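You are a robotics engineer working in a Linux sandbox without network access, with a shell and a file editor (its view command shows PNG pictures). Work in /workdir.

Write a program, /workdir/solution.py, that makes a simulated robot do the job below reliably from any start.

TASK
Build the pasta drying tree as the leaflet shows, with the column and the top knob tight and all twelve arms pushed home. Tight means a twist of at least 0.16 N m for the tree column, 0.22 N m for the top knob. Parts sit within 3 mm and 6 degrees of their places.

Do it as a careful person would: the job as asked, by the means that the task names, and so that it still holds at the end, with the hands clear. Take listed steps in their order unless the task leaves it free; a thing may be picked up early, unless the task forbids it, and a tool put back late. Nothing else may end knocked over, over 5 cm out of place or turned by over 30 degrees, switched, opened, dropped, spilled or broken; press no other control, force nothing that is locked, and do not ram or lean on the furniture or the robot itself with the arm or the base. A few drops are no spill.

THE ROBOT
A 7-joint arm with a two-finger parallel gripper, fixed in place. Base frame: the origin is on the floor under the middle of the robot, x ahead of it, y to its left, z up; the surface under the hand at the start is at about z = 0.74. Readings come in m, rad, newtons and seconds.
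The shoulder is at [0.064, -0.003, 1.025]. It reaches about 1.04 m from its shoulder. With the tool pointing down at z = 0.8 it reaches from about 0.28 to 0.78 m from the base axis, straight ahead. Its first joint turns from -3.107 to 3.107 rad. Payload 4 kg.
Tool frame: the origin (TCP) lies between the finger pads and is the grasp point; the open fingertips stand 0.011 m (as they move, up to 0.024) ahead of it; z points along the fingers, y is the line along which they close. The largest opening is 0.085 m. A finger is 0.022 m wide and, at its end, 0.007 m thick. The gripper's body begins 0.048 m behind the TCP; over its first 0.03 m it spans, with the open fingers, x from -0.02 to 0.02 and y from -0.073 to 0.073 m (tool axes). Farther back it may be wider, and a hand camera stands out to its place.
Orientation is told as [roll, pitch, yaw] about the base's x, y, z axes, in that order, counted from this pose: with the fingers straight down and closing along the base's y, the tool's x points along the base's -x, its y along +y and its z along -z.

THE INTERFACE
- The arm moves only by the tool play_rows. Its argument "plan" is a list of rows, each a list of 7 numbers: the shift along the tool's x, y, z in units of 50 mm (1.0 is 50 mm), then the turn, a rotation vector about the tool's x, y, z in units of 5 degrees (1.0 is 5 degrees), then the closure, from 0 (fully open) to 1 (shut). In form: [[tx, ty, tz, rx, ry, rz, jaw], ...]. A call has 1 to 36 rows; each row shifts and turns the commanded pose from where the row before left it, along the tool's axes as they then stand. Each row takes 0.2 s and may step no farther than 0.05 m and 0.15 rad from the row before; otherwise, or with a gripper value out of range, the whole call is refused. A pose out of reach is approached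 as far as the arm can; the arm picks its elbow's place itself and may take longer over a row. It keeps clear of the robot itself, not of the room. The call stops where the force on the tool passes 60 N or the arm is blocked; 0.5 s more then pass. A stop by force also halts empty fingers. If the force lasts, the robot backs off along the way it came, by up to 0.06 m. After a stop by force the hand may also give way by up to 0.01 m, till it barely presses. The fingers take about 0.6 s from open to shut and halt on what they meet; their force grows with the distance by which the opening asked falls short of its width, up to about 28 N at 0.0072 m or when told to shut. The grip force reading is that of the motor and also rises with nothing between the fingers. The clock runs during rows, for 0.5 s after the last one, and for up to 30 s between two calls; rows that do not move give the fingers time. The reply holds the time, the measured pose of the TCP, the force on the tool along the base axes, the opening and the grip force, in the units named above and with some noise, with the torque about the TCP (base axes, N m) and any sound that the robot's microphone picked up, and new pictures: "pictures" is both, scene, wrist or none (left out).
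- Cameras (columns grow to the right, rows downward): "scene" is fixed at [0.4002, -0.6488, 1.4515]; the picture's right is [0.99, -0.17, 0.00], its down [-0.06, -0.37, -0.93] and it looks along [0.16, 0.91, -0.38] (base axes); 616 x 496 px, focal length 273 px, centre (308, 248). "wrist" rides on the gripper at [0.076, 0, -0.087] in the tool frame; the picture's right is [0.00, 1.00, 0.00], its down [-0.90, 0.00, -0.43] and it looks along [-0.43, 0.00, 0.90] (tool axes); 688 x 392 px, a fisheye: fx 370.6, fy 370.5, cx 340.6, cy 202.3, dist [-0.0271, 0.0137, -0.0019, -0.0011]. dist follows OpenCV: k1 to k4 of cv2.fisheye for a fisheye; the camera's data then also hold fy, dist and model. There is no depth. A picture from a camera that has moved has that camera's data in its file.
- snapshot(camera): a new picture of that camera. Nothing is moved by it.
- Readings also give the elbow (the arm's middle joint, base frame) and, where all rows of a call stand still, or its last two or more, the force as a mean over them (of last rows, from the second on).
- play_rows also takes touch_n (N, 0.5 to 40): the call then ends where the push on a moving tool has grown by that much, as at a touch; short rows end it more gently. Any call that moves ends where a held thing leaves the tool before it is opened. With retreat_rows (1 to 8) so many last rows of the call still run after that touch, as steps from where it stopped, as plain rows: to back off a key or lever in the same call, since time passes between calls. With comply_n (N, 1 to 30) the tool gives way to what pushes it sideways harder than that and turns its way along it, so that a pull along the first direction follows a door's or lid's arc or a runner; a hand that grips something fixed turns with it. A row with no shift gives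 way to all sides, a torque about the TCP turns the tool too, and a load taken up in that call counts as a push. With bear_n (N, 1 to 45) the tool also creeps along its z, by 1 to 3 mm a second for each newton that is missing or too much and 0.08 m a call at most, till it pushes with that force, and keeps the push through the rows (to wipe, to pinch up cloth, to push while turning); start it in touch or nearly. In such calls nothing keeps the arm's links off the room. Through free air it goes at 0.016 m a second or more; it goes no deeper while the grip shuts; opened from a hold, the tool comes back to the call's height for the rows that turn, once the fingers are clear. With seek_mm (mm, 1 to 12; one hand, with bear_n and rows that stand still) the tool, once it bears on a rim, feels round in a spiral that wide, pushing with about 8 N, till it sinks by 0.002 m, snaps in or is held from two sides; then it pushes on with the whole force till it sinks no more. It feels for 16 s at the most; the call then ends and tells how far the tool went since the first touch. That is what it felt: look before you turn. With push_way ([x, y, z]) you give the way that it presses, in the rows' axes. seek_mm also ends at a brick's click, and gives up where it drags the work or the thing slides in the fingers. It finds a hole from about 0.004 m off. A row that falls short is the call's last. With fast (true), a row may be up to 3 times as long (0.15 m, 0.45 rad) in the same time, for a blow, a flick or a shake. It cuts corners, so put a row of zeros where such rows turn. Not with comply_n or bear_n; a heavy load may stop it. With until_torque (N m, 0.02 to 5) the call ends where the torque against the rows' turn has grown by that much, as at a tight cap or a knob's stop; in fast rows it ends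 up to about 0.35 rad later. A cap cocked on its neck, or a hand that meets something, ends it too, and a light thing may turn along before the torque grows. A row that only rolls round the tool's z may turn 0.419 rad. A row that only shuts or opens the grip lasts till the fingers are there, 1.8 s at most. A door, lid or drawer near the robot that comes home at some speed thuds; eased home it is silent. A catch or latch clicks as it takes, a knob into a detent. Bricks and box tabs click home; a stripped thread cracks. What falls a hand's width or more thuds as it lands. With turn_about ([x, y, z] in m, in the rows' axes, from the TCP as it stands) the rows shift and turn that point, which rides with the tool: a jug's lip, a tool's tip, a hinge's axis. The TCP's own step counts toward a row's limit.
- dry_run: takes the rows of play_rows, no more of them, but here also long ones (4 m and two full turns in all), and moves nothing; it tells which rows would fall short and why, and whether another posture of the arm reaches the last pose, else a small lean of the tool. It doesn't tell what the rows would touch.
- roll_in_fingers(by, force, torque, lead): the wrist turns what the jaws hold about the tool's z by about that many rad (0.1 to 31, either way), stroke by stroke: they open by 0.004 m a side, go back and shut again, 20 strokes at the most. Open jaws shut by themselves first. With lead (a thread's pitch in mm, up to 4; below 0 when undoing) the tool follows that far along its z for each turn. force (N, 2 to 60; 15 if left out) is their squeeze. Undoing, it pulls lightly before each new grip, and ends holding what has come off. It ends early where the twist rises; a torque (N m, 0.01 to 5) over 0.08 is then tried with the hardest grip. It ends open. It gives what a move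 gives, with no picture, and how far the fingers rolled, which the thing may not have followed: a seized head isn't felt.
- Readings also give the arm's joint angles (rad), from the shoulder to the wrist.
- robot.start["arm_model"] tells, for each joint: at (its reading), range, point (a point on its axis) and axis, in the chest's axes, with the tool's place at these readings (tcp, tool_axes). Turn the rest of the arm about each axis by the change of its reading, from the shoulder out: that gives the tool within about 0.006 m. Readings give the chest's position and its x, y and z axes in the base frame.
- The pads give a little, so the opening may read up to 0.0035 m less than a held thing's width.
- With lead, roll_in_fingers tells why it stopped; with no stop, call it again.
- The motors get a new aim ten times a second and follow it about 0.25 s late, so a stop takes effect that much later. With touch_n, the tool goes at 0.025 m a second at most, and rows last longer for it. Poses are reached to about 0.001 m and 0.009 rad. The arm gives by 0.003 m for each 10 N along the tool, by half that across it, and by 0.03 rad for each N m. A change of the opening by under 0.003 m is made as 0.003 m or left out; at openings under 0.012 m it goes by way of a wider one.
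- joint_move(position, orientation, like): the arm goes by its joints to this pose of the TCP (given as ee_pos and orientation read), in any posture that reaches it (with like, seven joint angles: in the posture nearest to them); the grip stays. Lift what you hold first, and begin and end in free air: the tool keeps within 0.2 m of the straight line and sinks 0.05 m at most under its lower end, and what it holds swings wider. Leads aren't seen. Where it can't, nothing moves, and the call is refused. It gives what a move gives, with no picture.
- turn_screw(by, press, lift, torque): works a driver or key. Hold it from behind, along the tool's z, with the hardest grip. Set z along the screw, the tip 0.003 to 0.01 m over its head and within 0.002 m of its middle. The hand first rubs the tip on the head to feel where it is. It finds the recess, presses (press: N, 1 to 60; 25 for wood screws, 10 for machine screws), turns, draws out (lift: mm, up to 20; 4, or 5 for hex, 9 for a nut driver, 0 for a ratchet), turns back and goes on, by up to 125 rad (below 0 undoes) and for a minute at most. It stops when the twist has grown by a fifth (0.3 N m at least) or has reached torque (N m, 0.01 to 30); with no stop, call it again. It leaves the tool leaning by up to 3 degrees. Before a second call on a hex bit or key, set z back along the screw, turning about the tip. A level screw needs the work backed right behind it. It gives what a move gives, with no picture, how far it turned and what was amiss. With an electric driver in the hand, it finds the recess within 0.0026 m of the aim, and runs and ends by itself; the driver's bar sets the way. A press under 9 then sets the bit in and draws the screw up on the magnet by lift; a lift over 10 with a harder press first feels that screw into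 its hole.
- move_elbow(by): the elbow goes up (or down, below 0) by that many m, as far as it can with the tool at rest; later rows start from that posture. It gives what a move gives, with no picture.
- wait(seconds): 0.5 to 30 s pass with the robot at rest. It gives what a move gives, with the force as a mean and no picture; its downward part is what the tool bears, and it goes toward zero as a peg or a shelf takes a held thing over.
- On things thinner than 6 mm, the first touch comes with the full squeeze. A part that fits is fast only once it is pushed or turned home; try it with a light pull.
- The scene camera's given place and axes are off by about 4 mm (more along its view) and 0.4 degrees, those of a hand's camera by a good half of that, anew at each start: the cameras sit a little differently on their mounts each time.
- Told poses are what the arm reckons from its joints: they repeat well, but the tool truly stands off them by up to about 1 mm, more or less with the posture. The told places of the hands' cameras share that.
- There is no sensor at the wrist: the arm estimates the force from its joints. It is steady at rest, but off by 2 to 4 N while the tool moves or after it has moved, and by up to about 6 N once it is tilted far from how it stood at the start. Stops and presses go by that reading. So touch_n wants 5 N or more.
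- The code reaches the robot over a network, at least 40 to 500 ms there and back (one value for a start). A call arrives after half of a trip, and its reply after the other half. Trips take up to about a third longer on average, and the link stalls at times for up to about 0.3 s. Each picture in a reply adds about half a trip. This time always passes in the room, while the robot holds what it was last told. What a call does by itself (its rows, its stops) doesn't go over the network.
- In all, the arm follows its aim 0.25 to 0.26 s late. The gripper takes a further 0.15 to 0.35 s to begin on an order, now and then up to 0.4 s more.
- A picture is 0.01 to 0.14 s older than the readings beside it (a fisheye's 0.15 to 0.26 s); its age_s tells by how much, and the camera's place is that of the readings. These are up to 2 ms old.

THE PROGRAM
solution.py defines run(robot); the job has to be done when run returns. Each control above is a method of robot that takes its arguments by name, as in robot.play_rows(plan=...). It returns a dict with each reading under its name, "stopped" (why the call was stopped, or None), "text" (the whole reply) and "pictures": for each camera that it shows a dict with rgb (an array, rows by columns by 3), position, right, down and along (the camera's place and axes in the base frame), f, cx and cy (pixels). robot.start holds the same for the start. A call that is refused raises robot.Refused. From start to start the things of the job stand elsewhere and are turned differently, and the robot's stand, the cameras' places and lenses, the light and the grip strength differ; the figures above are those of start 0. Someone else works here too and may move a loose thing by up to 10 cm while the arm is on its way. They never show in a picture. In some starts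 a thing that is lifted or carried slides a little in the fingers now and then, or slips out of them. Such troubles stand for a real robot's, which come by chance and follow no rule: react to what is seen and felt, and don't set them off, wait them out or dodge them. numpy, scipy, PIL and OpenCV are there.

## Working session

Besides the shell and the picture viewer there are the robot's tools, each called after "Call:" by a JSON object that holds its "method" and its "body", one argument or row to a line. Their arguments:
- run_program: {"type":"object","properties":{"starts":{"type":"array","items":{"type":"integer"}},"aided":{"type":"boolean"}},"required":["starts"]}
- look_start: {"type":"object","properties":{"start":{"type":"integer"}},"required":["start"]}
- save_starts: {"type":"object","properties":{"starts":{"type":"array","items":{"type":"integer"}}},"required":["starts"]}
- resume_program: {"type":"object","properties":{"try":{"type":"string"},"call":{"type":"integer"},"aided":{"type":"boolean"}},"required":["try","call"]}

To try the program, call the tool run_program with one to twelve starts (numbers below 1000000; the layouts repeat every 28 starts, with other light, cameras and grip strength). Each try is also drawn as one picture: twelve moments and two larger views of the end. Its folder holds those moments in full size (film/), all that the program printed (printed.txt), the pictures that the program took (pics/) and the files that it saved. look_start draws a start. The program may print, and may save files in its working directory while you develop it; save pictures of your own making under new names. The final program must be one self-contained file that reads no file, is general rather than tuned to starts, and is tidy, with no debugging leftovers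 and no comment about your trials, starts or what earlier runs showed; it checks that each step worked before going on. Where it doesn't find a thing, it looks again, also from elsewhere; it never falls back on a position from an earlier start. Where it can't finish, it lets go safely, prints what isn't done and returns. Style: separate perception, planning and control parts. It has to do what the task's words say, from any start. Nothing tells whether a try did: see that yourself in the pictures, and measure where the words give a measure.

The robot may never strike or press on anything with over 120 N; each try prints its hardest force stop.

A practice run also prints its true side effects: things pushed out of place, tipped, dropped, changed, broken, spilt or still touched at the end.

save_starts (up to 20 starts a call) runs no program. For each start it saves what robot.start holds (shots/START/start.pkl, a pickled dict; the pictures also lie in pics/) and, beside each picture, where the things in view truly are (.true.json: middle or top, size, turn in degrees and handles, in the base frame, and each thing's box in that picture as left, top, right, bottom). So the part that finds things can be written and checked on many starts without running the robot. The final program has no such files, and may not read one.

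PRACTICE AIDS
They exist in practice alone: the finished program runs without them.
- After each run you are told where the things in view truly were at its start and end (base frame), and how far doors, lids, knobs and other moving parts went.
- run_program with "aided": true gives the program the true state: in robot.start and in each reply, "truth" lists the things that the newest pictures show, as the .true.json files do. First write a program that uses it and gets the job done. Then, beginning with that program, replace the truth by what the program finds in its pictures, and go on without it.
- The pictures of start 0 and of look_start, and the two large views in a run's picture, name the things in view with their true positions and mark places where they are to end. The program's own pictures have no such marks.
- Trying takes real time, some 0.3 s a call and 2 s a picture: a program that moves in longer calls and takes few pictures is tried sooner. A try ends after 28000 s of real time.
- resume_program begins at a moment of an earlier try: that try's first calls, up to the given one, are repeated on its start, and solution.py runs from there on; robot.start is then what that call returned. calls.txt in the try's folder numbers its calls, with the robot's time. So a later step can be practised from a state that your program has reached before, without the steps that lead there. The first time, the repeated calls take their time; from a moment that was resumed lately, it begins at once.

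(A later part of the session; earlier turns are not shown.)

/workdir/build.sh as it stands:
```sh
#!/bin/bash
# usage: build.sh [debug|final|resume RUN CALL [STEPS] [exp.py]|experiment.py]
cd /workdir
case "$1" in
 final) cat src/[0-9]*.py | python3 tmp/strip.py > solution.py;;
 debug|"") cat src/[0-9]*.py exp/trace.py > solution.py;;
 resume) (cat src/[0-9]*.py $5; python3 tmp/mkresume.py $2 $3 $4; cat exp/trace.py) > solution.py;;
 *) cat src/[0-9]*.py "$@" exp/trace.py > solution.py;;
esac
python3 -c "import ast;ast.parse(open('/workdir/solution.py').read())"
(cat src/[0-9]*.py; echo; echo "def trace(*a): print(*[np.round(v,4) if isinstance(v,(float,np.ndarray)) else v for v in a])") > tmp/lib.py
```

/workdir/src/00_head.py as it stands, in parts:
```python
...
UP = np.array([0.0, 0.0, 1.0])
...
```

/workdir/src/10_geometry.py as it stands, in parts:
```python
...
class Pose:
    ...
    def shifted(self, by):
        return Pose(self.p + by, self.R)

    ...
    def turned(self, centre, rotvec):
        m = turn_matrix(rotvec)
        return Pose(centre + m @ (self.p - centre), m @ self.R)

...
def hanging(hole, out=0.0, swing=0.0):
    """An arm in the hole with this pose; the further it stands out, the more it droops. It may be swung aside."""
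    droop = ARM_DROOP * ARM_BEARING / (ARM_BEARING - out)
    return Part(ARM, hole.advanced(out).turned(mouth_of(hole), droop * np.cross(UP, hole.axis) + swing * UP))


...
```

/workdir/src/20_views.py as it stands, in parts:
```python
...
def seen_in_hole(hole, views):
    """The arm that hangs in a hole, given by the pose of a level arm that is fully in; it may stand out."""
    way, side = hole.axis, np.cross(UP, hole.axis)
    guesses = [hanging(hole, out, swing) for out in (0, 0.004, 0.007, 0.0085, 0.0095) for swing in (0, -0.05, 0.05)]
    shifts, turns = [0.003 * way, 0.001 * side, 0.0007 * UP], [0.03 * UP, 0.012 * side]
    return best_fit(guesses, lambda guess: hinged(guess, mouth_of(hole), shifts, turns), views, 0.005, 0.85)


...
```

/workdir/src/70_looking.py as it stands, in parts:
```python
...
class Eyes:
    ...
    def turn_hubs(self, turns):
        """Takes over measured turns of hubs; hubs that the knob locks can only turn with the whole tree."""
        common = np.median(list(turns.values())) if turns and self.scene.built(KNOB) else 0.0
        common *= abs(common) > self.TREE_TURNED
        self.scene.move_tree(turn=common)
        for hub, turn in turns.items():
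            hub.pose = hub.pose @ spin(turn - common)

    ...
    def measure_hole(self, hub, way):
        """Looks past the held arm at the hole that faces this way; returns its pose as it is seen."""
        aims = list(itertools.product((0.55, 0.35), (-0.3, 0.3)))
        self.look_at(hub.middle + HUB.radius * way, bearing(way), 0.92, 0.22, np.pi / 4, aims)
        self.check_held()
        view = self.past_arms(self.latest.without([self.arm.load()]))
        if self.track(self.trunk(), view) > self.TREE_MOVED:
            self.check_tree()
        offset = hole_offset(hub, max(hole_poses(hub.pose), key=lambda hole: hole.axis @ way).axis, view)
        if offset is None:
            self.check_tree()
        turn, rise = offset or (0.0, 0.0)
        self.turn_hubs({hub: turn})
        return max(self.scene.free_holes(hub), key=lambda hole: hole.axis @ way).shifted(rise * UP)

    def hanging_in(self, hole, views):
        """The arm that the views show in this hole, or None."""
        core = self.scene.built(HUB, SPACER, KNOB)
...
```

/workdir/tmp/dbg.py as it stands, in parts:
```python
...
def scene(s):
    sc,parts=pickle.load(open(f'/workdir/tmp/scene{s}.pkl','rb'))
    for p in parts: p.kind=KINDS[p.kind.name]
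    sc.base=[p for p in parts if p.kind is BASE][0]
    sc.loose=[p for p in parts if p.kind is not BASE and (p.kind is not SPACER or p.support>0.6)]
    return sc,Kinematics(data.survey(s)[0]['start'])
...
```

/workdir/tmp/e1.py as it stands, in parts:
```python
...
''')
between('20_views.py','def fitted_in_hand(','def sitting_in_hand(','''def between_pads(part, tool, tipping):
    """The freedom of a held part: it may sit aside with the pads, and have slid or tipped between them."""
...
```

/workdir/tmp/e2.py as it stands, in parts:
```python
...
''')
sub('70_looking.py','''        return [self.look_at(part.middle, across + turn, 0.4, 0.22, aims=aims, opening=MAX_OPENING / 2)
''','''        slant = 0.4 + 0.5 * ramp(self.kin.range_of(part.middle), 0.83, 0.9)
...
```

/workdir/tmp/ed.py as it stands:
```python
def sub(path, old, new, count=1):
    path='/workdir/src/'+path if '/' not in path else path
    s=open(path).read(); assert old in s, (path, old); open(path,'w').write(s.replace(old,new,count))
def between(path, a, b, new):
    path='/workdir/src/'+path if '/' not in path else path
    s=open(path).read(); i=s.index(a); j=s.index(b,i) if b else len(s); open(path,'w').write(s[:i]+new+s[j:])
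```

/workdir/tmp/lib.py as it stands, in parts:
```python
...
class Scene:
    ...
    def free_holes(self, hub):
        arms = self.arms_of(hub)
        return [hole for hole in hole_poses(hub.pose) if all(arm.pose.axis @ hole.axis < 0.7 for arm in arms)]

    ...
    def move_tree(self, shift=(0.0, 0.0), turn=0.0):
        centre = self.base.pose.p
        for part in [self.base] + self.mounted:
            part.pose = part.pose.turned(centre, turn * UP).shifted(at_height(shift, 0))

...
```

```bash
cd /workdir; awk -F'[[ ]' '$2>=520' runs/074_start618/trace.txt | grep -v "sighted\|press\|probe" | cut -c1-150; ls runs/074_start6*/film.png; python3 - <<'E'
import cv2,numpy as np
ims=[cv2.imread(f'/workdir/runs/074_start{s}/film.png') for s in range(616,622)]
print([i.shape for i in ims])
ims=[i[600:] for i in ims]
cv2.imwrite('/workdir/tmp/o.png',np.vstack(ims[:3])); cv2.imwrite('/workdir/tmp/o2.png',np.vstack(ims[3:]))
E
```

```text
[521 1477s c85]    sitting 0 [ 85.9  86.2 100. ] [ 0.5 -0.3  0.3]
[521 1477s c85] held arm 0.86 0.88 foot [ 0.2 -0.3 -0.6] tip 0.07 12.00
[521 1477s c85]    hole 0.57 0.94 1.00 2.40
[535 1498s c86]    hanging 0.86 -0.41 3.54 -0.07
[535 1498s c86] STEP fitting arm 4 of the top hub
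[535 1498s c86] pick arm 1.58 lean 1.37 [17.2  0.  84.9]
[539 1509s c87] refit arm 0.84 [-2.4 -1.5  0. ] [ 0.5326 -0.4135  0.762 ]
[539 1509s c87]    anew 1.60 26.00 lean 1.37 [17.2  0.  84.9]
[544 1519s c87]    sitting 0 [100. 100. 100.] [0.3 0.7 0.5]
[544 1519s c87] held arm 0.76 1.00 foot [ 0.4  0.7 -0.4] tip -0.20 12.00
[546 1524s c88]    sitting 0 [100.   84.4 100. ] [ 0.1  0.3 -0.4]
[546 1524s c88] held arm 0.81 0.89 foot [-0.4  0.3  0. ] tip 0.10 11.70
[546 1524s c88]    hole 0.56 0.94 0.00 0.80
[558 1542s c88]    hanging 0.78 0.89 3.53 -0.06
[558 1542s c88] STEP checking that all arms are home
[566 1557s c88]    hanging 0.86 0.39 2.55 4.23
[566 1557s c88]    hanging 0.81 0.48 3.90 4.67
[566 1557s c88]    hanging 0.86 -0.70 4.13 0.64
[566 1557s c88]    hanging 0.81 -0.24 3.91 0.75
[566 1557s c88]    hanging 0.88 0.18 3.71 4.65
[566 1557s c88]    hanging 0.80 0.69 4.03 5.52
[566 1557s c88]    hanging 0.90 0.00 3.72 8.16
[566 1557s c88]    hanging 0.24 1.10 4.46 5.07
[566 1557s c88]    hanging 0.90 0.54 3.28 -0.06
[566 1557s c88]    hanging 0.91 -0.18 3.28 -1.15
[566 1557s c88]    hanging 0.92 -0.01 3.69 0.10
[566 1557s c88]    hanging 0.83 -0.18 3.84 -0.05
[566 1557s c88] TROUBLE no arm is seen where it can be picked up
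[591 1614s c98] tree [-0.1344 -0.4776  0.    ] [ 0.3563 -0.0858  0.74  ]
[591 1614s c98]    yaw 36.74 0.01 32.21
[591 1614s c98]    yaw -34.22 0.01 80.28
[591 1614s c98]    yaw -39.18 0.01 20.87
[591 1614s c98] stock 
[601 1634s c102]    hanging 0.88 0.16 2.42 4.19
[601 1634s c102]    hanging 0.83 0.31 3.83 4.61
[601 1634s c102]    hanging 0.84 -0.50 4.19 0.70
[601 1634s c102]    hanging 0.83 -0.58 3.84 0.77
[601 1634s c102]    hanging 0.91 0.20 3.87 4.78
[601 1634s c102]    hanging 0.85 0.56 3.98 5.55
[601 1634s c102]    hanging 0.15 -0.30 3.43 1.39
[601 1634s c102]    hanging 0.61 5.90 11.03 6.91
[601 1634s c102]    hanging 0.91 0.84 3.25 0.02
[601 1634s c102]    hanging 0.85 0.39 3.98 -0.98
[601 1634s c102]    hanging 0.94 -0.12 3.71 0.16
[601 1634s c102]    hanging 0.89 -0.16 3.81 -0.13
[614 1666s c108]    hanging 1.00 1.09 3.54 2.73
[614 1666s c108] TROUBLE no arm is seen where it can be picked up
[638 1710s c112] tree [ 0.0166 -0.9666  0.    ] [ 0.3566 -0.0862  0.74  ]
[638 1710s c112]    yaw -30.48 0.02 54.99
[638 1710s c112]    yaw -19.81 0.08 4.69
[638 1710s c112]    yaw -43.32 0.01 16.73
[638 1710s c112] stock 
[646 1730s c116]    hanging 0.89 0.21 2.38 3.33
[646 1730s c116]    hanging 0.84 0.87 3.95 3.70
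[646 1730s c116]    hanging 0.83 -0.44 4.21 -0.21
[646 1730s c116]    hanging 0.86 -0.66 3.95 -0.07
[646 1730s c116]    hanging 0.91 0.57 3.90 3.70
[646 1730s c116]    hanging 0.85 0.90 4.06 4.72
[646 1730s c116]    hanging 0.91 0.11 3.86 7.33
[646 1730s c116]    hanging 0.94 0.75 3.83 2.90
[646 1730s c116]    hanging 0.93 0.42 3.85 -3.80
[646 1730s c116]    hanging 0.93 0.10 3.89 -2.15
[646 1730s c116]    hanging 0.94 -0.07 3.71 -1.00
[646 1730s c116]    hanging 0.88 -0.04 3.86 -0.54
runs/074_start616/film.png
runs/074_start617/film.png
runs/074_start618/film.png
runs/074_start619/film.png
runs/074_start620/film.png
runs/074_start621/film.png
[(1000, 1280, 3), (1000, 1280, 3), (1000, 1280, 3), (1000, 1280, 3), (1000, 1280, 3), (1000, 1280, 3)]
```

View /workdir/tmp/o.png

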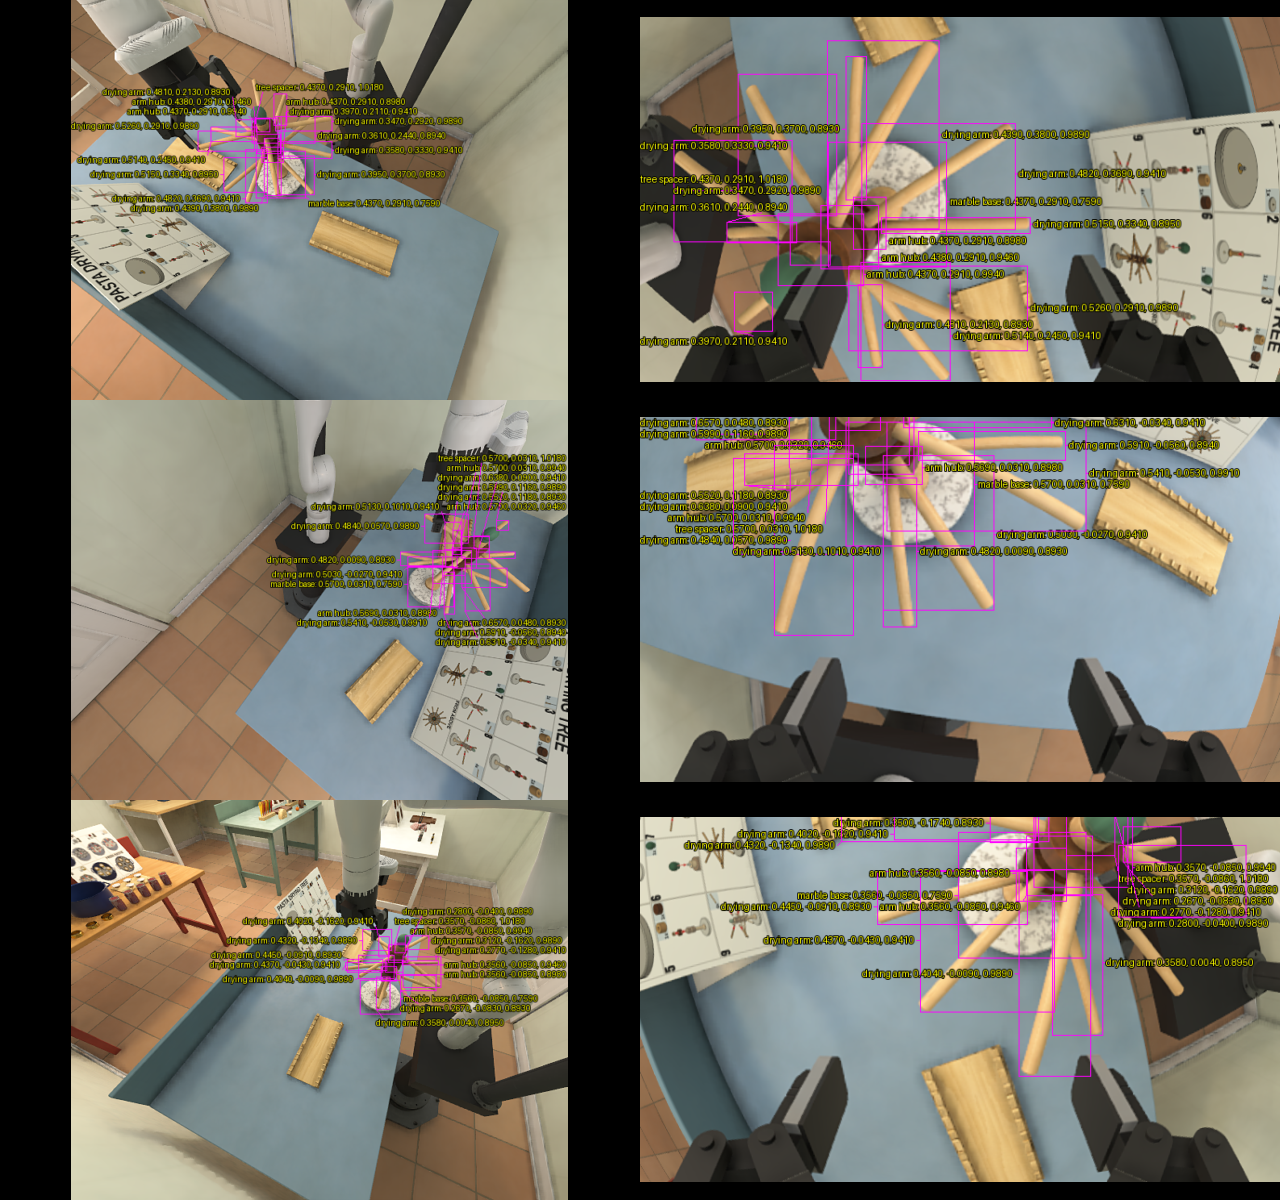

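View /workdir/tmp/o2.png

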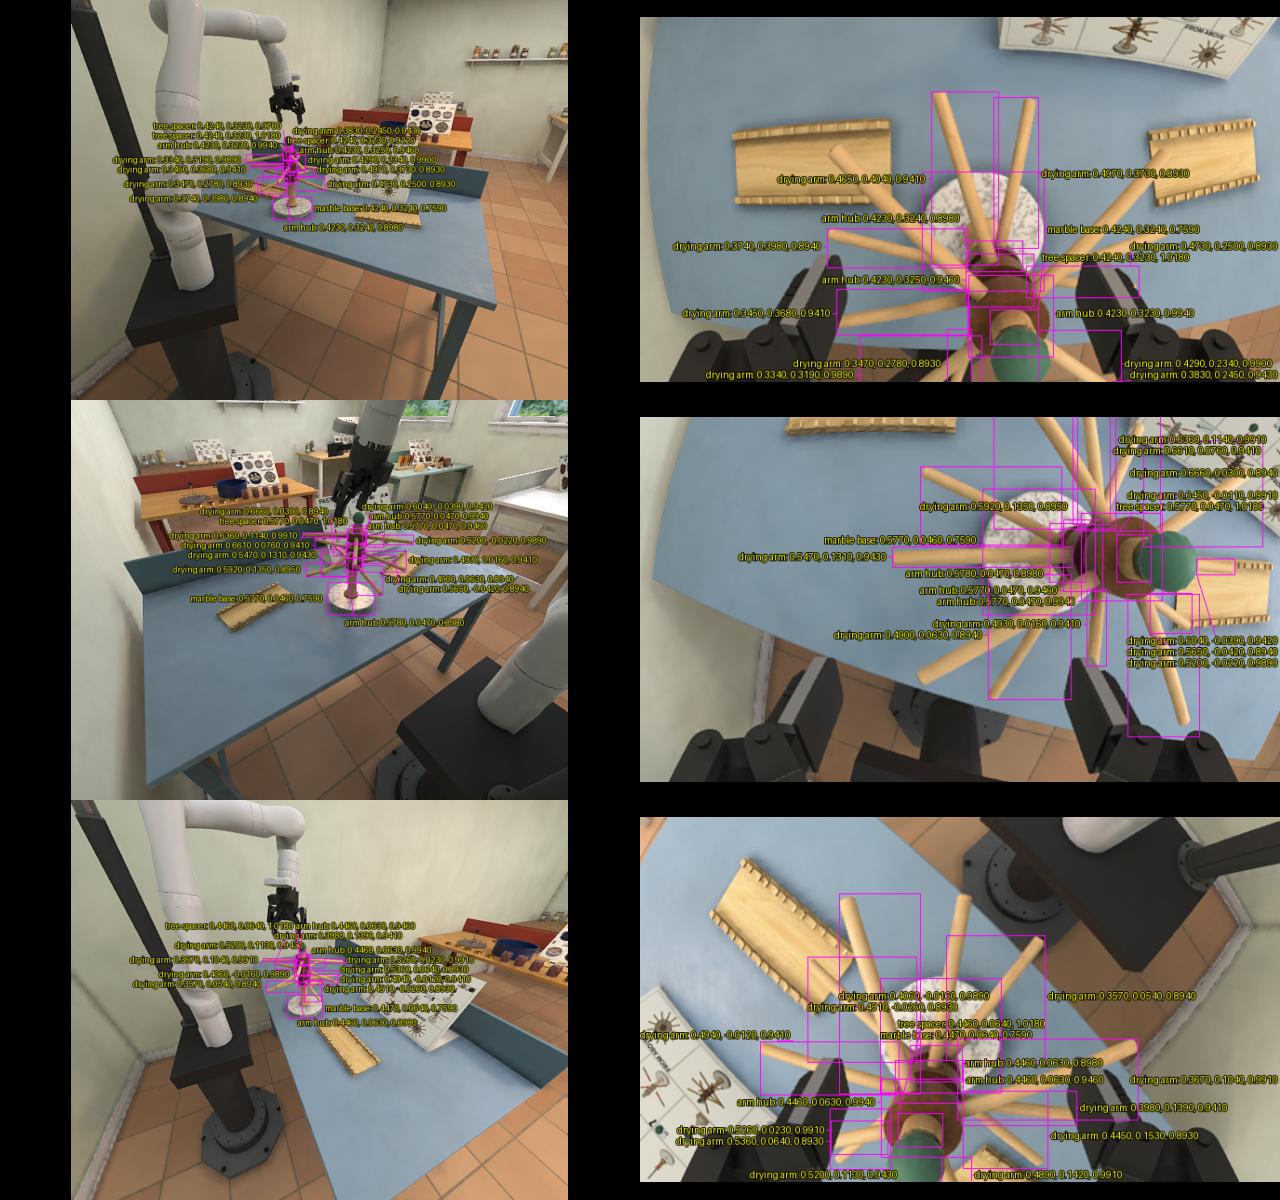

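```bash
cd /workdir; grep "STEP fitting arm\|  hole \|  yaw \| tree \[\|STEP stag\|hanging" runs/074_start618/trace.txt | awk -F'[[ ]' '$2>=200 && $2<560' | cut -c1-100; for s in 616 617 619 620 621; do echo $s $(grep hanging runs/074_start$s/trace.txt | tail -12 | awk '{printf "%s/%s/%s  ", $5,$6,$8}'); done; for s in 610 611 612 613 615; do echo $s $(grep hanging runs/069_start$s/trace.txt | tail -12 | awk '{printf "%s/%s/%s  ", $5,$6,$8}'); done
```

```text
[212 678s c52]    yaw 0.68 0.35 59.52
[235 719s c52] STEP staggering the hubs
[239 727s c52] tree [-0.476  -0.8747  0.    ] [ 0.356  -0.0855  0.74  ]
[239 727s c52]    yaw -0.55 0.42 88.56
[239 727s c52]    yaw -0.37 0.42 28.48
[239 727s c52]    yaw 1.00 0.54 60.52
[268 987s c54] tree [-0.7872 -0.0993  0.    ] [ 0.3556 -0.0854  0.74  ]
[268 987s c54]    yaw 0.62 0.36 89.19
[268 987s c54]    yaw 0.58 0.44 29.06
[268 987s c54]    yaw 0.15 0.48 60.67
[268 987s c54] STEP fitting arm 1 of the bottom hub
[279 1010s c58]    hole 0.55 0.94 -0.50 1.20
[294 1033s c59]    hanging 0.62 -0.24 3.48 -0.31
[294 1033s c59] STEP fitting arm 2 of the bottom hub
[305 1058s c61]    hole 0.57 0.94 0.00 1.20
[316 1076s c62]    hanging 0.62 -0.23 3.48 0.46
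[316 1076s c62] STEP fitting arm 3 of the bottom hub
[327 1101s c64]    hole 0.58 0.94 1.00 0.80
[338 1119s c65]    hanging 0.84 -0.33 3.42 -0.19
[338 1119s c65] STEP fitting arm 4 of the bottom hub
[349 1148s c68]    hole 0.55 0.79 0.00 1.60
[365 1173s c68]    hanging 1.00 0.41 3.17 -1.73
[365 1173s c68] STEP fitting arm 1 of the middle hub
[376 1196s c70]    hole 0.59 0.94 0.50 1.60
[391 1218s c70]    hanging 0.94 0.81 3.55 0.27
[391 1218s c70] STEP fitting arm 2 of the middle hub
[403 1246s c72]    hole 0.58 0.94 0.00 0.80
[414 1264s c72]    hanging 0.94 0.59 3.60 -0.41
[414 1264s c72] STEP fitting arm 3 of the middle hub
[425 1286s c74]    hole 0.55 0.94 -1.00 1.60
[440 1309s c74]    hanging 0.68 -0.90 3.51 0.23
[440 1309s c74] STEP fitting arm 4 of the middle hub
[451 1334s c76]    hole 0.55 0.94 -0.50 1.20
[462 1352s c77]    hanging 0.66 0.08 3.52 0.57
[462 1352s c77] STEP fitting arm 1 of the top hub
[473 1380s c80]    hole 0.56 0.94 2.00 1.20
[486 1400s c80]    hanging 0.82 -0.28 3.46 0.52
[486 1400s c80] STEP fitting arm 2 of the top hub
[499 1433s c82]    hole 0.55 0.94 -3.50 1.20
[510 1451s c83]    hanging 0.65 1.96 3.33 0.19
[510 1451s c83] STEP fitting arm 3 of the top hub
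[521 1477s c85]    hole 0.57 0.94 1.00 2.40
[535 1498s c86]    hanging 0.86 -0.41 3.54 -0.07
[535 1498s c86] STEP fitting arm 4 of the top hub
[546 1524s c88]    hole 0.56 0.94 0.00 0.80
[558 1542s c88]    hanging 0.78 0.89 3.53 -0.06
616 0.92/0.43/-2.37 0.85/-0.40/3.07 0.90/-0.29/-0.16 0.91/0.49/-1.29 0.92/-1.19/0.01 0.92/-1.09/1.79 0.88/0.66/-4.03 0.72/1.09/-2.08 0.90/-0.20/-0.12 0.84/0.67/0.77 0.94/0.51/-0.98 0.94/-0.51/0.04
617 0.87/0.77/0.45 0.88/-0.39/-3.43 0.72/-0.64/-3.70 0.88/0.25/-0.13 0.87/-0.27/2.13 0.90/0.50/-0.38 0.90/0.01/-2.01 0.89/-0.97/-0.40 0.88/0.05/1.61 0.93/0.28/2.11 0.84/0.05/0.75 0.93/-0.32/3.45
619 0.84/0.23/2.43 0.89/0.35/1.51 0.80/0.18/1.27 0.83/-0.57/-1.45 0.91/-0.14/-1.98 0.90/-1.10/0.45 0.88/1.11/-1.03 0.87/1.41/0.26 0.89/0.28/2.21 0.94/0.76/-2.10 0.87/-0.34/-1.60 0.91/-0.24/0.85
620 0.89/0.18/1.35 0.85/-1.02/-0.38 0.86/0.56/2.52 0.90/0.82/-0.39 0.88/0.51/-0.30 0.77/0.40/-2.81 0.92/-0.23/-0.32 0.92/0.13/-0.15 0.93/0.01/1.67 0.94/-0.23/0.43 0.88/0.13/0.37 0.90/0.04/0.94
621 0.86/0.39/-1.00 0.86/0.32/-4.71 0.87/-0.11/-4.35 0.83/0.10/2.40 0.93/-0.13/0.14 0.89/-0.36/1.06 0.90/-0.28/0.46 0.80/0.33/1.61 0.89/-0.84/0.10 0.87/0.94/0.50 0.89/0.24/-1.08 0.96/0.18/0.51
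610 0.88/0.25/0.55 0.90/-0.14/0.29 0.80/-0.53/-3.45 0.87/-0.30/-0.36 0.85/-1.06/-2.32 0.88/0.59/0.86 0.88/0.62/-2.23 0.90/-0.24/0.24 0.92/-0.03/-1.07 0.84/-0.54/1.55 0.87/0.02/0.07 0.91/0.29/-2.14
611 0.80/-1.30/3.49 0.84/-0.20/-2.53 0.89/0.63/3.69 0.82/-0.65/-1.04 0.83/0.11/-0.08 0.92/-0.12/1.73 0.92/-0.30/-3.82 0.89/-0.53/-0.25 0.83/0.12/1.89 0.92/-0.01/0.75 0.95/-0.59/-0.59 0.91/-0.13/1.77
612 0.81/-0.70/3.02 0.77/0.50/-2.19 0.81/-0.85/0.23 0.90/-0.91/3.22 0.84/-0.37/-0.78 0.87/0.21/0.30 0.86/-1.17/2.99 0.81/-0.71/0.94 0.82/0.15/3.27 0.90/0.02/-3.08 0.87/-0.50/-2.91 0.82/-0.66/0.54
613 0.82/-0.40/1.21 0.82/0.53/-4.79 0.83/-0.15/0.64 0.81/-0.76/-3.66 0.93/-0.92/0.15 0.88/-0.40/0.25 0.89/0.57/1.07 0.95/1.02/-2.26 0.93/-1.02/0.53 0.91/-0.02/-0.30 0.89/0.81/-1.28 0.92/0.09/-0.99
615 0.87/-0.19/0.62 0.85/-0.49/-1.80 0.78/1.34/-2.45 0.86/-0.76/0.76 0.83/0.16/0.44 0.90/-0.52/-0.98 0.90/-0.67/2.80 0.90/-0.17/0.11 0.92/-0.87/-0.70 0.94/-0.73/-0.89 0.89/-0.27/1.22 0.89/0.21/-1.11
```

```bash
cd /workdir; grep -B3 "TROUBLE the arm has shifted" runs/074*/trace.txt | cut -c1-170 | grep -v "anew\|sighted"; awk -F'[[ ]' '$2>=445 && $2<548' runs/074_start616/trace.txt | grep -v "sighted\|press\|probe\|yaw" | cut -c1-170
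```

```text
runs/074_start616/trace.txt-[295 978s c85]    sitting 47 [15.4 51. ] [ 0.1 -3.6 -0.1]
runs/074_start616/trace.txt-[295 978s c85] held arm 0.63 0.61 foot [0.5 0.6 0.1] tip 0.38 11.60
runs/074_start616/trace.txt:[295 978s c85] TROUBLE the arm has shifted in the fingers
--
runs/074_start616/trace.txt-[377 1123s c96] held arm 0.56 1.00 foot [-0.1  0.1 -0.2] tip -0.19 12.00
runs/074_start616/trace.txt-[379 1128s c97]    sitting 19 [ 36.3  83.8 100. ] [-0.2 -0.4 -0.1]
runs/074_start616/trace.txt-[379 1128s c97] held arm 0.64 0.62 foot [-0.4 -0.3  0.7] tip -0.44 12.00
runs/074_start616/trace.txt:[379 1128s c97] TROUBLE the arm has shifted in the fingers
--
runs/074_start616/trace.txt-[544 1453s c153]    sitting 85 [ 52.4  56.3 100. ] [-1.1  0.7 -0.3]
runs/074_start616/trace.txt-[544 1453s c153] held arm 0.40 0.63 foot [-0.1  0.6  1.4] tip 0.30 12.00
runs/074_start616/trace.txt:[544 1453s c153] TROUBLE the arm has shifted in the fingers
--
runs/074_start616/trace.txt-[601 1569s c175]    sitting 29 [16.7 50.4] [ 0.5 -4.1 -0.2]
runs/074_start616/trace.txt-[601 1569s c175] held arm 0.50 0.80 foot [0.3 1.1 0.3] tip 0.28 11.60
runs/074_start616/trace.txt:[601 1569s c175] TROUBLE the arm has shifted in the fingers
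--
runs/074_start620/trace.txt-[322 1080s c92] held arm 0.88 1.00 foot [-0.5 -0.4 -0.8] tip -0.34 11.80
runs/074_start620/trace.txt-[324 1085s c92]    sitting 13 [ 87.7 100.  100. ] [0.2 0.4 0.8]
runs/074_start620/trace.txt-[324 1085s c92] held arm 0.71 0.94 foot [ 0.7  0.5 -0.4] tip -0.18 11.80
runs/074_start620/trace.txt:[324 1085s c92] TROUBLE the arm has shifted in the fingers
[453 1247s c105]    hanging 0.73 0.39 3.44 -0.15
[453 1247s c105] STEP fitting arm 4 of the middle hub
[453 1247s c105] pick arm 0.18 lean 1.12 [ 22.3   0.  120.7]
[457 1256s c107] TROUBLE the arm is no longer where it was seen
[477 1290s c109] tree [0.1242 0.0156 0.    ] [0.4362 0.2913 0.74  ]
[477 1290s c109] stock a0.98 a0.98 a0.72 a0.57 a0.49
[477 1290s c109] pick arm 1.57 lean 1.37 [17.2  0.  84.9]
[483 1313s c118] refit arm 0.57 [-3.7 -0.9 11.2] [0.7859 0.084  0.7732]
[483 1313s c118]    anew 1.55 26.00 lean 1.37 [17.2  0.  84.9]
[488 1322s c119] TROUBLE the fingers closed to 0 mm and not on the arm
[509 1358s c121] tree [0.35   0.1924 0.    ] [0.4366 0.2915 0.74  ]
[509 1358s c121] stock a0.96 a0.91 a0.80
[509 1358s c121] pick arm 1.57 lean 1.37 [17.2  0.  84.9]
[514 1382s c133] TROUBLE the arm is no longer where it was seen
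[534 1414s c135] tree [-0.3516 -0.0348  0.    ] [0.4362 0.2915 0.74  ]
[534 1414s c135] stock a0.98 a0.83 a0.52 a0.46
[534 1414s c135] pick arm 1.14 lean 1.12 [ 22.3   0.  135.7]
[539 1446s c152] refit arm 0.89 [-1.4 -0.2  0. ] [0.7912 0.0298 0.746 ]
[539 1446s c152]    anew 1.17 26.00 lean 1.12 [ 22.3   0.  135.7]
[544 1453s c153]    sitting 85 [ 52.4  56.3 100. ] [-1.1  0.7 -0.3]
[544 1453s c153] held arm 0.40 0.63 foot [-0.1  0.6  1.4] tip 0.30 12.00
[544 1453s c153] TROUBLE the arm has shifted in the fingers
```

```bash
cd /workdir/tmp; cat > e5.py <<'E'
from ed import *
sub('70_looking.py','''        turn, rise = offset or (0.0, 0.0)
        self.turn_hubs({hub: turn})
        return max(self.scene.free_holes(hub), key=lambda hole: hole.axis @ way).shifted(rise * UP)
''','''        turn, rise = offset or (0.0, 0.0)
        hole = max(self.scene.free_holes(hub), key=lambda hole: hole.axis @ way)
        if abs(turn) > self.TREE_TURNED:
            self.scene.move_tree(turn=turn)
        return hole.turned(hub.middle, turn * UP).shifted(rise * UP)
''')
sub('20_views.py','''    guesses = [hanging(hole, out, swing) for out in (0, 0.004, 0.007, 0.0085, 0.0095) for swing in (0, -0.05, 0.05)]
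''','''    guesses = [hanging(hole, 0.0, swing) for swing in (0, -0.05, 0.05, -0.1, 0.1, -0.15, 0.15)]
    guesses += [hanging(hole, out, swing) for out in (0.004, 0.007, 0.009) for swing in (0, -0.06, 0.06)]
''')
E
python3 e5.py; cd ..; ./build.sh; ls runs/069_start614 runs/069_start614/pics 2>&1 | head -12
```

```text
ls: cannot access 'runs/069_start614/pics': No such file or directory
runs/069_start614:
calls.pkl
calls.txt
film.png
printed.txt
solution.py
states.pkl
trace.txt
```

Call:
{"method": "run_program", "body": {
  "starts": [616,622,623,624,625,626]
}}

```text
start 616: the program ran to its end; ended at 1799 s after 769 calls; force stops 0; side effects: none; picture: runs/075_start616/film.png
truly, at the start (base frame, m): marble base middle [0.437, 0.291, 0.759], turned -39.0 degrees; arm hub middle [0.112, 0.498, 0.754], turned 165.0 degrees; tree spacer middle [0.328, 0.202, 0.75], turned -157.0 degrees; drying arm middle [0.196, 0.773, 0.746], turned 34.0 degrees; drying arm middle [0.04, 0.619, 0.746], turned 134.0 degrees; drying arm middle [0.247, 0.595, 0.762], turned 52.0 degrees; drying arm middle [0.364, 0.478, 0.746], turned -126.0 degrees; arm hub middle [0.081, 0.689, 0.754], turned 69.0 degrees; tree spacer middle [0.805, -0.027, 0.75], turned 43.0 degrees; drying arm middle [0.435, 0.631, 0.746], turned 144.0 degrees; drying arm middle [0.349, 0.516, 0.762], turned 52.0 degrees; drying arm middle [0.59, 0.312, 0.746], turned -111.0 degrees; drying arm middle [0.792, 0.03, 0.746], turned 48.0 degrees; arm hub middle [0.243, 0.311, 0.754], turned -175.0 degrees; tree spacer middle [0.596, -0.042, 0.75], turned 105.0 degrees; drying arm middle [0.698, 0.174, 0.762], turned 46.0 degrees
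truly, at the end (base frame, m): marble base middle [0.438, 0.291, 0.759], turned -41.0 degrees; arm hub middle [0.437, 0.292, 0.994], turned 88.0 degrees; drying arm middle [0.359, 0.335, 0.943], turned -29.0 degrees; drying arm middle [0.359, 0.248, 0.893], turned -151.0 degrees; drying arm middle [0.483, 0.368, 0.941], turned 59.0 degrees; drying arm middle [0.44, 0.381, 0.989], turned -92.0 degrees; arm hub middle [0.437, 0.291, 0.946], turned -121.0 degrees; tree spacer middle [0.437, 0.292, 1.018], turned 76.0 degrees; drying arm middle [0.513, 0.244, 0.941], turned -31.0 degrees; drying arm middle [0.527, 0.291, 0.991], turned 0.0 degrees; drying arm middle [0.481, 0.213, 0.893], turned -61.0 degrees; drying arm middle [0.439, 0.202, 0.989], turned 92.0 degrees; arm hub middle [0.437, 0.291, 0.898], turned -61.0 degrees; drying arm middle [0.348, 0.296, 0.991], turned -3.0 degrees; drying arm middle [0.397, 0.371, 0.894], turned -64.0 degrees; drying arm middle [0.514, 0.338, 0.894], turned 32.0 degrees
Trouble while fitting the bottom hub: the hub is no longer where it was seen.
Trouble while making room at an arm: the arm is no longer where it was seen.
Trouble while making room at an arm: the arm is no longer where it was seen.
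Trouble while making room at an arm: the arm is no longer where it was seen.
Trouble while fitting arm 2 of the bottom hub: the arm has shifted in the fingers.
Trouble while fitting arm 1 of the middle hub: the arm has shifted in the fingers.
Trouble while fitting arm 2 of the middle hub: the fingers closed to 0 mm and not on the arm.
Trouble while fitting arm 2 of the top hub: the arm has shifted in the fingers.
The tree is built.

start 622: the program ran to its end; ended at 1304 s after 522 calls; force stops 0; side effects: none; picture: runs/075_start622/film.png
truly, at the start (base frame, m): marble base middle [0.455, 0.07, 0.759], turned -90.0 degrees; arm hub middle [0.399, 0.406, 0.754], turned 54.0 degrees; tree spacer middle [0.338, -0.124, 0.75], turned 9.0 degrees; drying arm middle [0.507, 0.571, 0.749], turned 109.0 degrees; drying arm middle [0.259, 0.445, 0.746], turned 106.0 degrees; drying arm middle [0.631, 0.117, 0.746], turned -150.0 degrees; drying arm middle [0.63, 0.4, 0.755], turned 14.0 degrees; arm hub middle [0.386, 0.612, 0.754], turned -162.0 degrees; tree spacer middle [0.307, -0.072, 0.75], turned 170.0 degrees; drying arm middle [0.666, 0.237, 0.746], turned -16.0 degrees; drying arm middle [0.498, 0.233, 0.75], turned 42.0 degrees; drying arm middle [0.613, -0.353, 0.756], turned 179.0 degrees; drying arm middle [0.399, -0.174, 0.755], turned 175.0 degrees; arm hub middle [0.256, 0.211, 0.754], turned -85.0 degrees; tree spacer middle [0.316, -0.006, 0.75], turned -33.0 degrees; drying arm middle [0.647, -0.077, 0.746], turned -81.0 degrees
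truly, at the end (base frame, m): marble base middle [0.455, 0.07, 0.759], turned -90.0 degrees; arm hub middle [0.456, 0.07, 0.946], turned 31.0 degrees; tree spacer middle [0.455, 0.071, 1.018], turned 28.0 degrees; drying arm middle [0.533, 0.027, 0.989], turned 151.0 degrees; drying arm middle [0.502, -0.006, 0.943], turned -59.0 degrees; drying arm middle [0.455, 0.16, 0.894], turned -90.0 degrees; drying arm middle [0.378, 0.027, 0.941], turned 28.0 degrees; arm hub middle [0.456, 0.071, 0.994], turned 151.0 degrees; tree spacer middle [0.455, 0.07, 0.97], turned 173.0 degrees; drying arm middle [0.413, 0.152, 0.94], turned -64.0 degrees; drying arm middle [0.546, 0.076, 0.893], turned 4.0 degrees; drying arm middle [0.413, -0.008, 0.989], turned -119.0 degrees; drying arm middle [0.367, 0.071, 0.894], turned -1.0 degrees; arm hub middle [0.456, 0.071, 0.898], turned -88.0 degrees; tree spacer middle [0.455, 0.071, 0.922], turned -16.0 degrees; drying arm middle [0.463, -0.019, 0.894], turned 95.0 degrees
The tree is built.

start 623: the program ran to its end; ended at 1495 s after 557 calls; force stops 0; side effects: none; picture: runs/075_start623/film.png
truly, at the start (base frame, m): marble base middle [0.449, 0.265, 0.759], turned -45.0 degrees; arm hub middle [-0.007, 0.561, 0.754], turned -31.0 degrees; tree spacer middle [0.438, 0.047, 0.75], turned -92.0 degrees; drying arm middle [0.079, 0.619, 0.749], turned -16.0 degrees; drying arm middle [0.235, 0.45, 0.746], turned 140.0 degrees; drying arm middle [0.387, 0.431, 0.75], turned -2.0 degrees; drying arm middle [0.243, 0.238, 0.746], turned 176.0 degrees; arm hub middle [0.192, 0.357, 0.754], turned 24.0 degrees; tree spacer middle [0.396, 0.124, 0.75], turned 140.0 degrees; drying arm middle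 [0.387, 0.564, 0.746], turned 132.0 degrees; drying arm middle [0.172, 0.466, 0.746], turned 134.0 degrees; drying arm middle [0.638, 0.161, 0.762], turned 45.0 degrees; drying arm middle [0.668, 0.131, 0.762], turned 45.0 degrees; arm hub middle [0.546, 0.415, 0.754], turned 157.0 degrees; tree spacer middle [0.321, 0.107, 0.75], turned -134.0 degrees; drying arm middle [0.561, -0.112, 0.746], turned 142.0 degrees
truly, at the end (base frame, m): marble base middle [0.449, 0.265, 0.759], turned -46.0 degrees; arm hub middle [0.448, 0.265, 0.994], turned -105.0 degrees; tree spacer middle [0.448, 0.265, 1.018], turned -76.0 degrees; drying arm middle [0.362, 0.288, 0.989], turned -15.0 degrees; drying arm middle [0.473, 0.351, 0.989], turned 74.0 degrees; drying arm middle [0.475, 0.179, 0.894], turned -74.0 degrees; drying arm middle [0.426, 0.351, 0.893], turned -75.0 degrees; arm hub middle [0.449, 0.265, 0.946], turned 44.0 degrees; drying arm middle [0.512, 0.201, 0.943], turned -45.0 degrees; drying arm middle [0.424, 0.179, 0.991], turned -106.0 degrees; drying arm middle [0.364, 0.237, 0.894], turned -162.0 degrees; drying arm middle [0.384, 0.327, 0.941], turned 137.0 degrees; arm hub middle [0.449, 0.264, 0.898], turned -74.0 degrees; drying arm middle [0.385, 0.202, 0.941], turned 45.0 degrees; drying arm middle [0.535, 0.291, 0.893], turned 18.0 degrees; drying arm middle [0.535, 0.242, 0.991], turned 165.0 degrees
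Trouble while fitting the bottom hub: the hub has left the fingers.
The tree is built.

start 624: the program ran to its end; ended at 1615 s after 559 calls; force stops 0; side effects: none; picture: runs/075_start624/film.png
truly, at the start (base frame, m): marble base middle [0.465, -0.126, 0.759], turned 15.0 degrees; arm hub middle [0.401, 0.072, 0.754], turned -91.0 degrees; tree spacer middle [0.358, -0.408, 0.75], turned 129.0 degrees; drying arm middle [0.419, 0.328, 0.746], turned -118.0 degrees; drying arm middle [0.436, 0.429, 0.746], turned -1.0 degrees; drying arm middle [0.633, 0.136, 0.746], turned -94.0 degrees; drying arm middle [0.515, 0.213, 0.762], turned 0.0 degrees; arm hub middle [0.316, 0.255, 0.754], turned -56.0 degrees; tree spacer middle [0.358, -0.471, 0.75], turned 42.0 degrees; drying arm middle [0.673, -0.05, 0.746], turned 126.0 degrees; drying arm middle [0.515, 0.128, 0.762], turned 0.0 degrees; drying arm middle [0.509, -0.334, 0.762], turned -4.0 degrees; drying arm middle [0.506, -0.377, 0.762], turned -4.0 degrees; arm hub middle [0.348, 0.169, 0.754], turned 95.0 degrees; tree spacer middle [0.323, -0.101, 0.75], turned 68.0 degrees; drying arm middle [0.503, -0.421, 0.762], turned -4.0 degrees
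truly, at the end (base frame, m): marble base middle [0.465, -0.126, 0.759], turned 15.0 degrees; arm hub middle [0.464, -0.126, 0.898], turned 28.0 degrees; drying arm middle [0.469, -0.036, 0.989], turned -93.0 degrees; drying arm middle [0.388, -0.081, 0.941], turned -30.0 degrees; drying arm middle [0.539, -0.175, 0.943], turned -34.0 degrees; drying arm middle [0.509, -0.048, 0.941], turned 61.0 degrees; arm hub middle [0.465, -0.126, 0.994], turned 87.0 degrees; tree spacer middle [0.465, -0.126, 1.018], turned 90.0 degrees; drying arm middle [0.502, -0.207, 0.893], turned 114.0 degrees; drying arm middle [0.386, -0.17, 0.893], turned -150.0 degrees; drying arm middle [0.542, -0.083, 0.893], turned 29.0 degrees; drying arm middle [0.42, -0.048, 0.893], turned 120.0 degrees; arm hub middle [0.465, -0.126, 0.946], turned 58.0 degrees; drying arm middle [0.415, -0.2, 0.941], turned 56.0 degrees; drying arm middle [0.554, -0.132, 0.989], turned 176.0 degrees; drying arm middle [0.461, -0.215, 0.991], turned 88.0 degrees
Trouble while fitting the middle spacer: the fingers closed to 0 mm and not on the spacer.
The tree is built.

start 625: the program ran to its end; ended at 1485 s after 553 calls; force stops 0; side effects: none; picture: runs/075_start625/film.png
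truly, at the start (base frame, m): marble base middle [0.477, 0.426, 0.759], turned 120.0 degrees; arm hub middle [0.145, 0.325, 0.754], turned -18.0 degrees; tree spacer middle [0.482, 0.029, 0.75], turned -76.0 degrees; drying arm middle [-0.05, 0.671, 0.746], turned -50.0 degrees; drying arm middle [0.205, 0.611, 0.762], turned -139.0 degrees; drying arm middle [0.149, 0.676, 0.762], turned 41.0 degrees; drying arm middle [0.249, 0.471, 0.746], turned -109.0 degrees; arm hub middle [0.026, 0.53, 0.754], turned -53.0 degrees; tree spacer middle [0.37, 0.134, 0.75], turned 63.0 degrees; drying arm middle [-0.093, 0.605, 0.746], turned 165.0 degrees; drying arm middle [0.355, 0.626, 0.746], turned 131.0 degrees; drying arm middle [0.578, 0.327, 0.761], turned -130.0 degrees; drying arm middle [0.674, 0.048, 0.746], turned -125.0 degrees; arm hub middle [0.068, 0.41, 0.754], turned -133.0 degrees; tree spacer middle [0.482, 0.155, 0.75], turned -66.0 degrees; drying arm middle [0.319, 0.278, 0.746], turned 95.0 degrees
truly, at the end (base frame, m): marble base middle [0.477, 0.425, 0.759], turned 120.0 degrees; arm hub middle [0.477, 0.425, 0.898], turned 150.0 degrees; tree spacer middle [0.478, 0.425, 1.018], turned 14.0 degrees; drying arm middle [0.485, 0.337, 0.942], turned -85.0 degrees; drying arm middle [0.389, 0.423, 0.941], turned -178.0 degrees; drying arm middle [0.403, 0.376, 0.989], turned 34.0 degrees; drying arm middle [0.432, 0.348, 0.893], turned 60.0 degrees; arm hub middle [0.478, 0.426, 0.946], turned -88.0 degrees; drying arm middle [0.477, 0.515, 0.943], turned 90.0 degrees; drying arm middle [0.523, 0.502, 0.894], turned -121.0 degrees; drying arm middle [0.399, 0.47, 0.893], turned -30.0 degrees; drying arm middle [0.567, 0.43, 0.941], turned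 3.0 degrees; arm hub middle [0.478, 0.425, 0.994], turned -148.0 degrees; drying arm middle [0.556, 0.385, 0.893], turned -26.0 degrees; drying arm middle [0.522, 0.347, 0.989], turned -61.0 degrees; drying arm middle [0.428, 0.5, 0.989], turned 124.0 degrees
Trouble while fitting arm 1 of the bottom hub: the arm has left the fingers.
The tree is built.

start 626: the program ran to its end; ended at 1807 s after 740 calls; force stops 0; side effects: none; picture: runs/075_start626/film.png
truly, at the start (base frame, m): marble base middle [0.542, 0.094, 0.759], turned 173.0 degrees; arm hub middle [0.355, 0.57, 0.754], turned -58.0 degrees; tree spacer middle [0.342, 0.228, 0.75], turned -140.0 degrees; drying arm middle [0.647, 0.342, 0.746], turned 81.0 degrees; drying arm middle [0.495, 0.456, 0.761], turned 167.0 degrees; drying arm middle [0.616, 0.573, 0.746], turned -34.0 degrees; drying arm middle [0.528, 0.388, 0.762], turned -6.0 degrees; arm hub middle [0.356, 0.453, 0.754], turned -30.0 degrees; tree spacer middle [0.676, 0.067, 0.75], turned -147.0 degrees; drying arm middle [0.523, 0.347, 0.762], turned -6.0 degrees; drying arm middle [0.31, 0.064, 0.746], turned -18.0 degrees; drying arm middle [0.544, -0.414, 0.746], turned -177.0 degrees; drying arm middle [0.522, -0.19, 0.762], turned 3.0 degrees; arm hub middle [0.335, 0.336, 0.754], turned -39.0 degrees; tree spacer middle [0.273, -0.096, 0.75], turned -149.0 degrees; drying arm middle [0.457, -0.071, 0.746], turned 165.0 degrees
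truly, at the end (base frame, m): marble base middle [0.542, 0.093, 0.759], turned 173.0 degrees; arm hub middle [0.541, 0.093, 0.946], turned 29.0 degrees; drying arm middle [0.452, 0.096, 0.894], turned -2.0 degrees; drying arm middle [0.491, 0.019, 0.989], turned 56.0 degrees; drying arm middle [0.469, 0.145, 0.989], turned -35.0 degrees; drying arm middle [0.585, 0.015, 0.941], turned 119.0 degrees; arm hub middle [0.542, 0.093, 0.994], turned -35.0 degrees; drying arm middle [0.537, 0.183, 0.894], turned 93.0 degrees; drying arm middle [0.542, 0.005, 0.893], turned -90.0 degrees; drying arm middle [0.465, 0.045, 0.941], turned -147.0 degrees; drying arm middle [0.498, 0.171, 0.941], turned 119.0 degrees; arm hub middle [0.541, 0.094, 0.898], turned -90.0 degrees; tree spacer middle [0.541, 0.094, 1.018], turned -61.0 degrees; drying arm middle [0.63, 0.099, 0.894], turned -176.0 degrees; drying arm middle [0.621, 0.134, 0.941], turned -153.0 degrees; drying arm middle [0.615, 0.042, 0.989], turned 145.0 degrees
Trouble while fitting the middle hub: the hub has left the fingers.
Trouble while fitting the top spacer: the spacer is no longer where it was seen.
Trouble while fitting the top spacer: the spacer is no longer where it was seen.
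Trouble while fitting the top spacer: the spacer is no longer where it was seen.
Trouble while fitting the top spacer: the spacer is no longer where it was seen.
Trouble while fitting arm 4 of the top hub: the fingers closed to 0 mm and not on the arm.
The tree is built.
```

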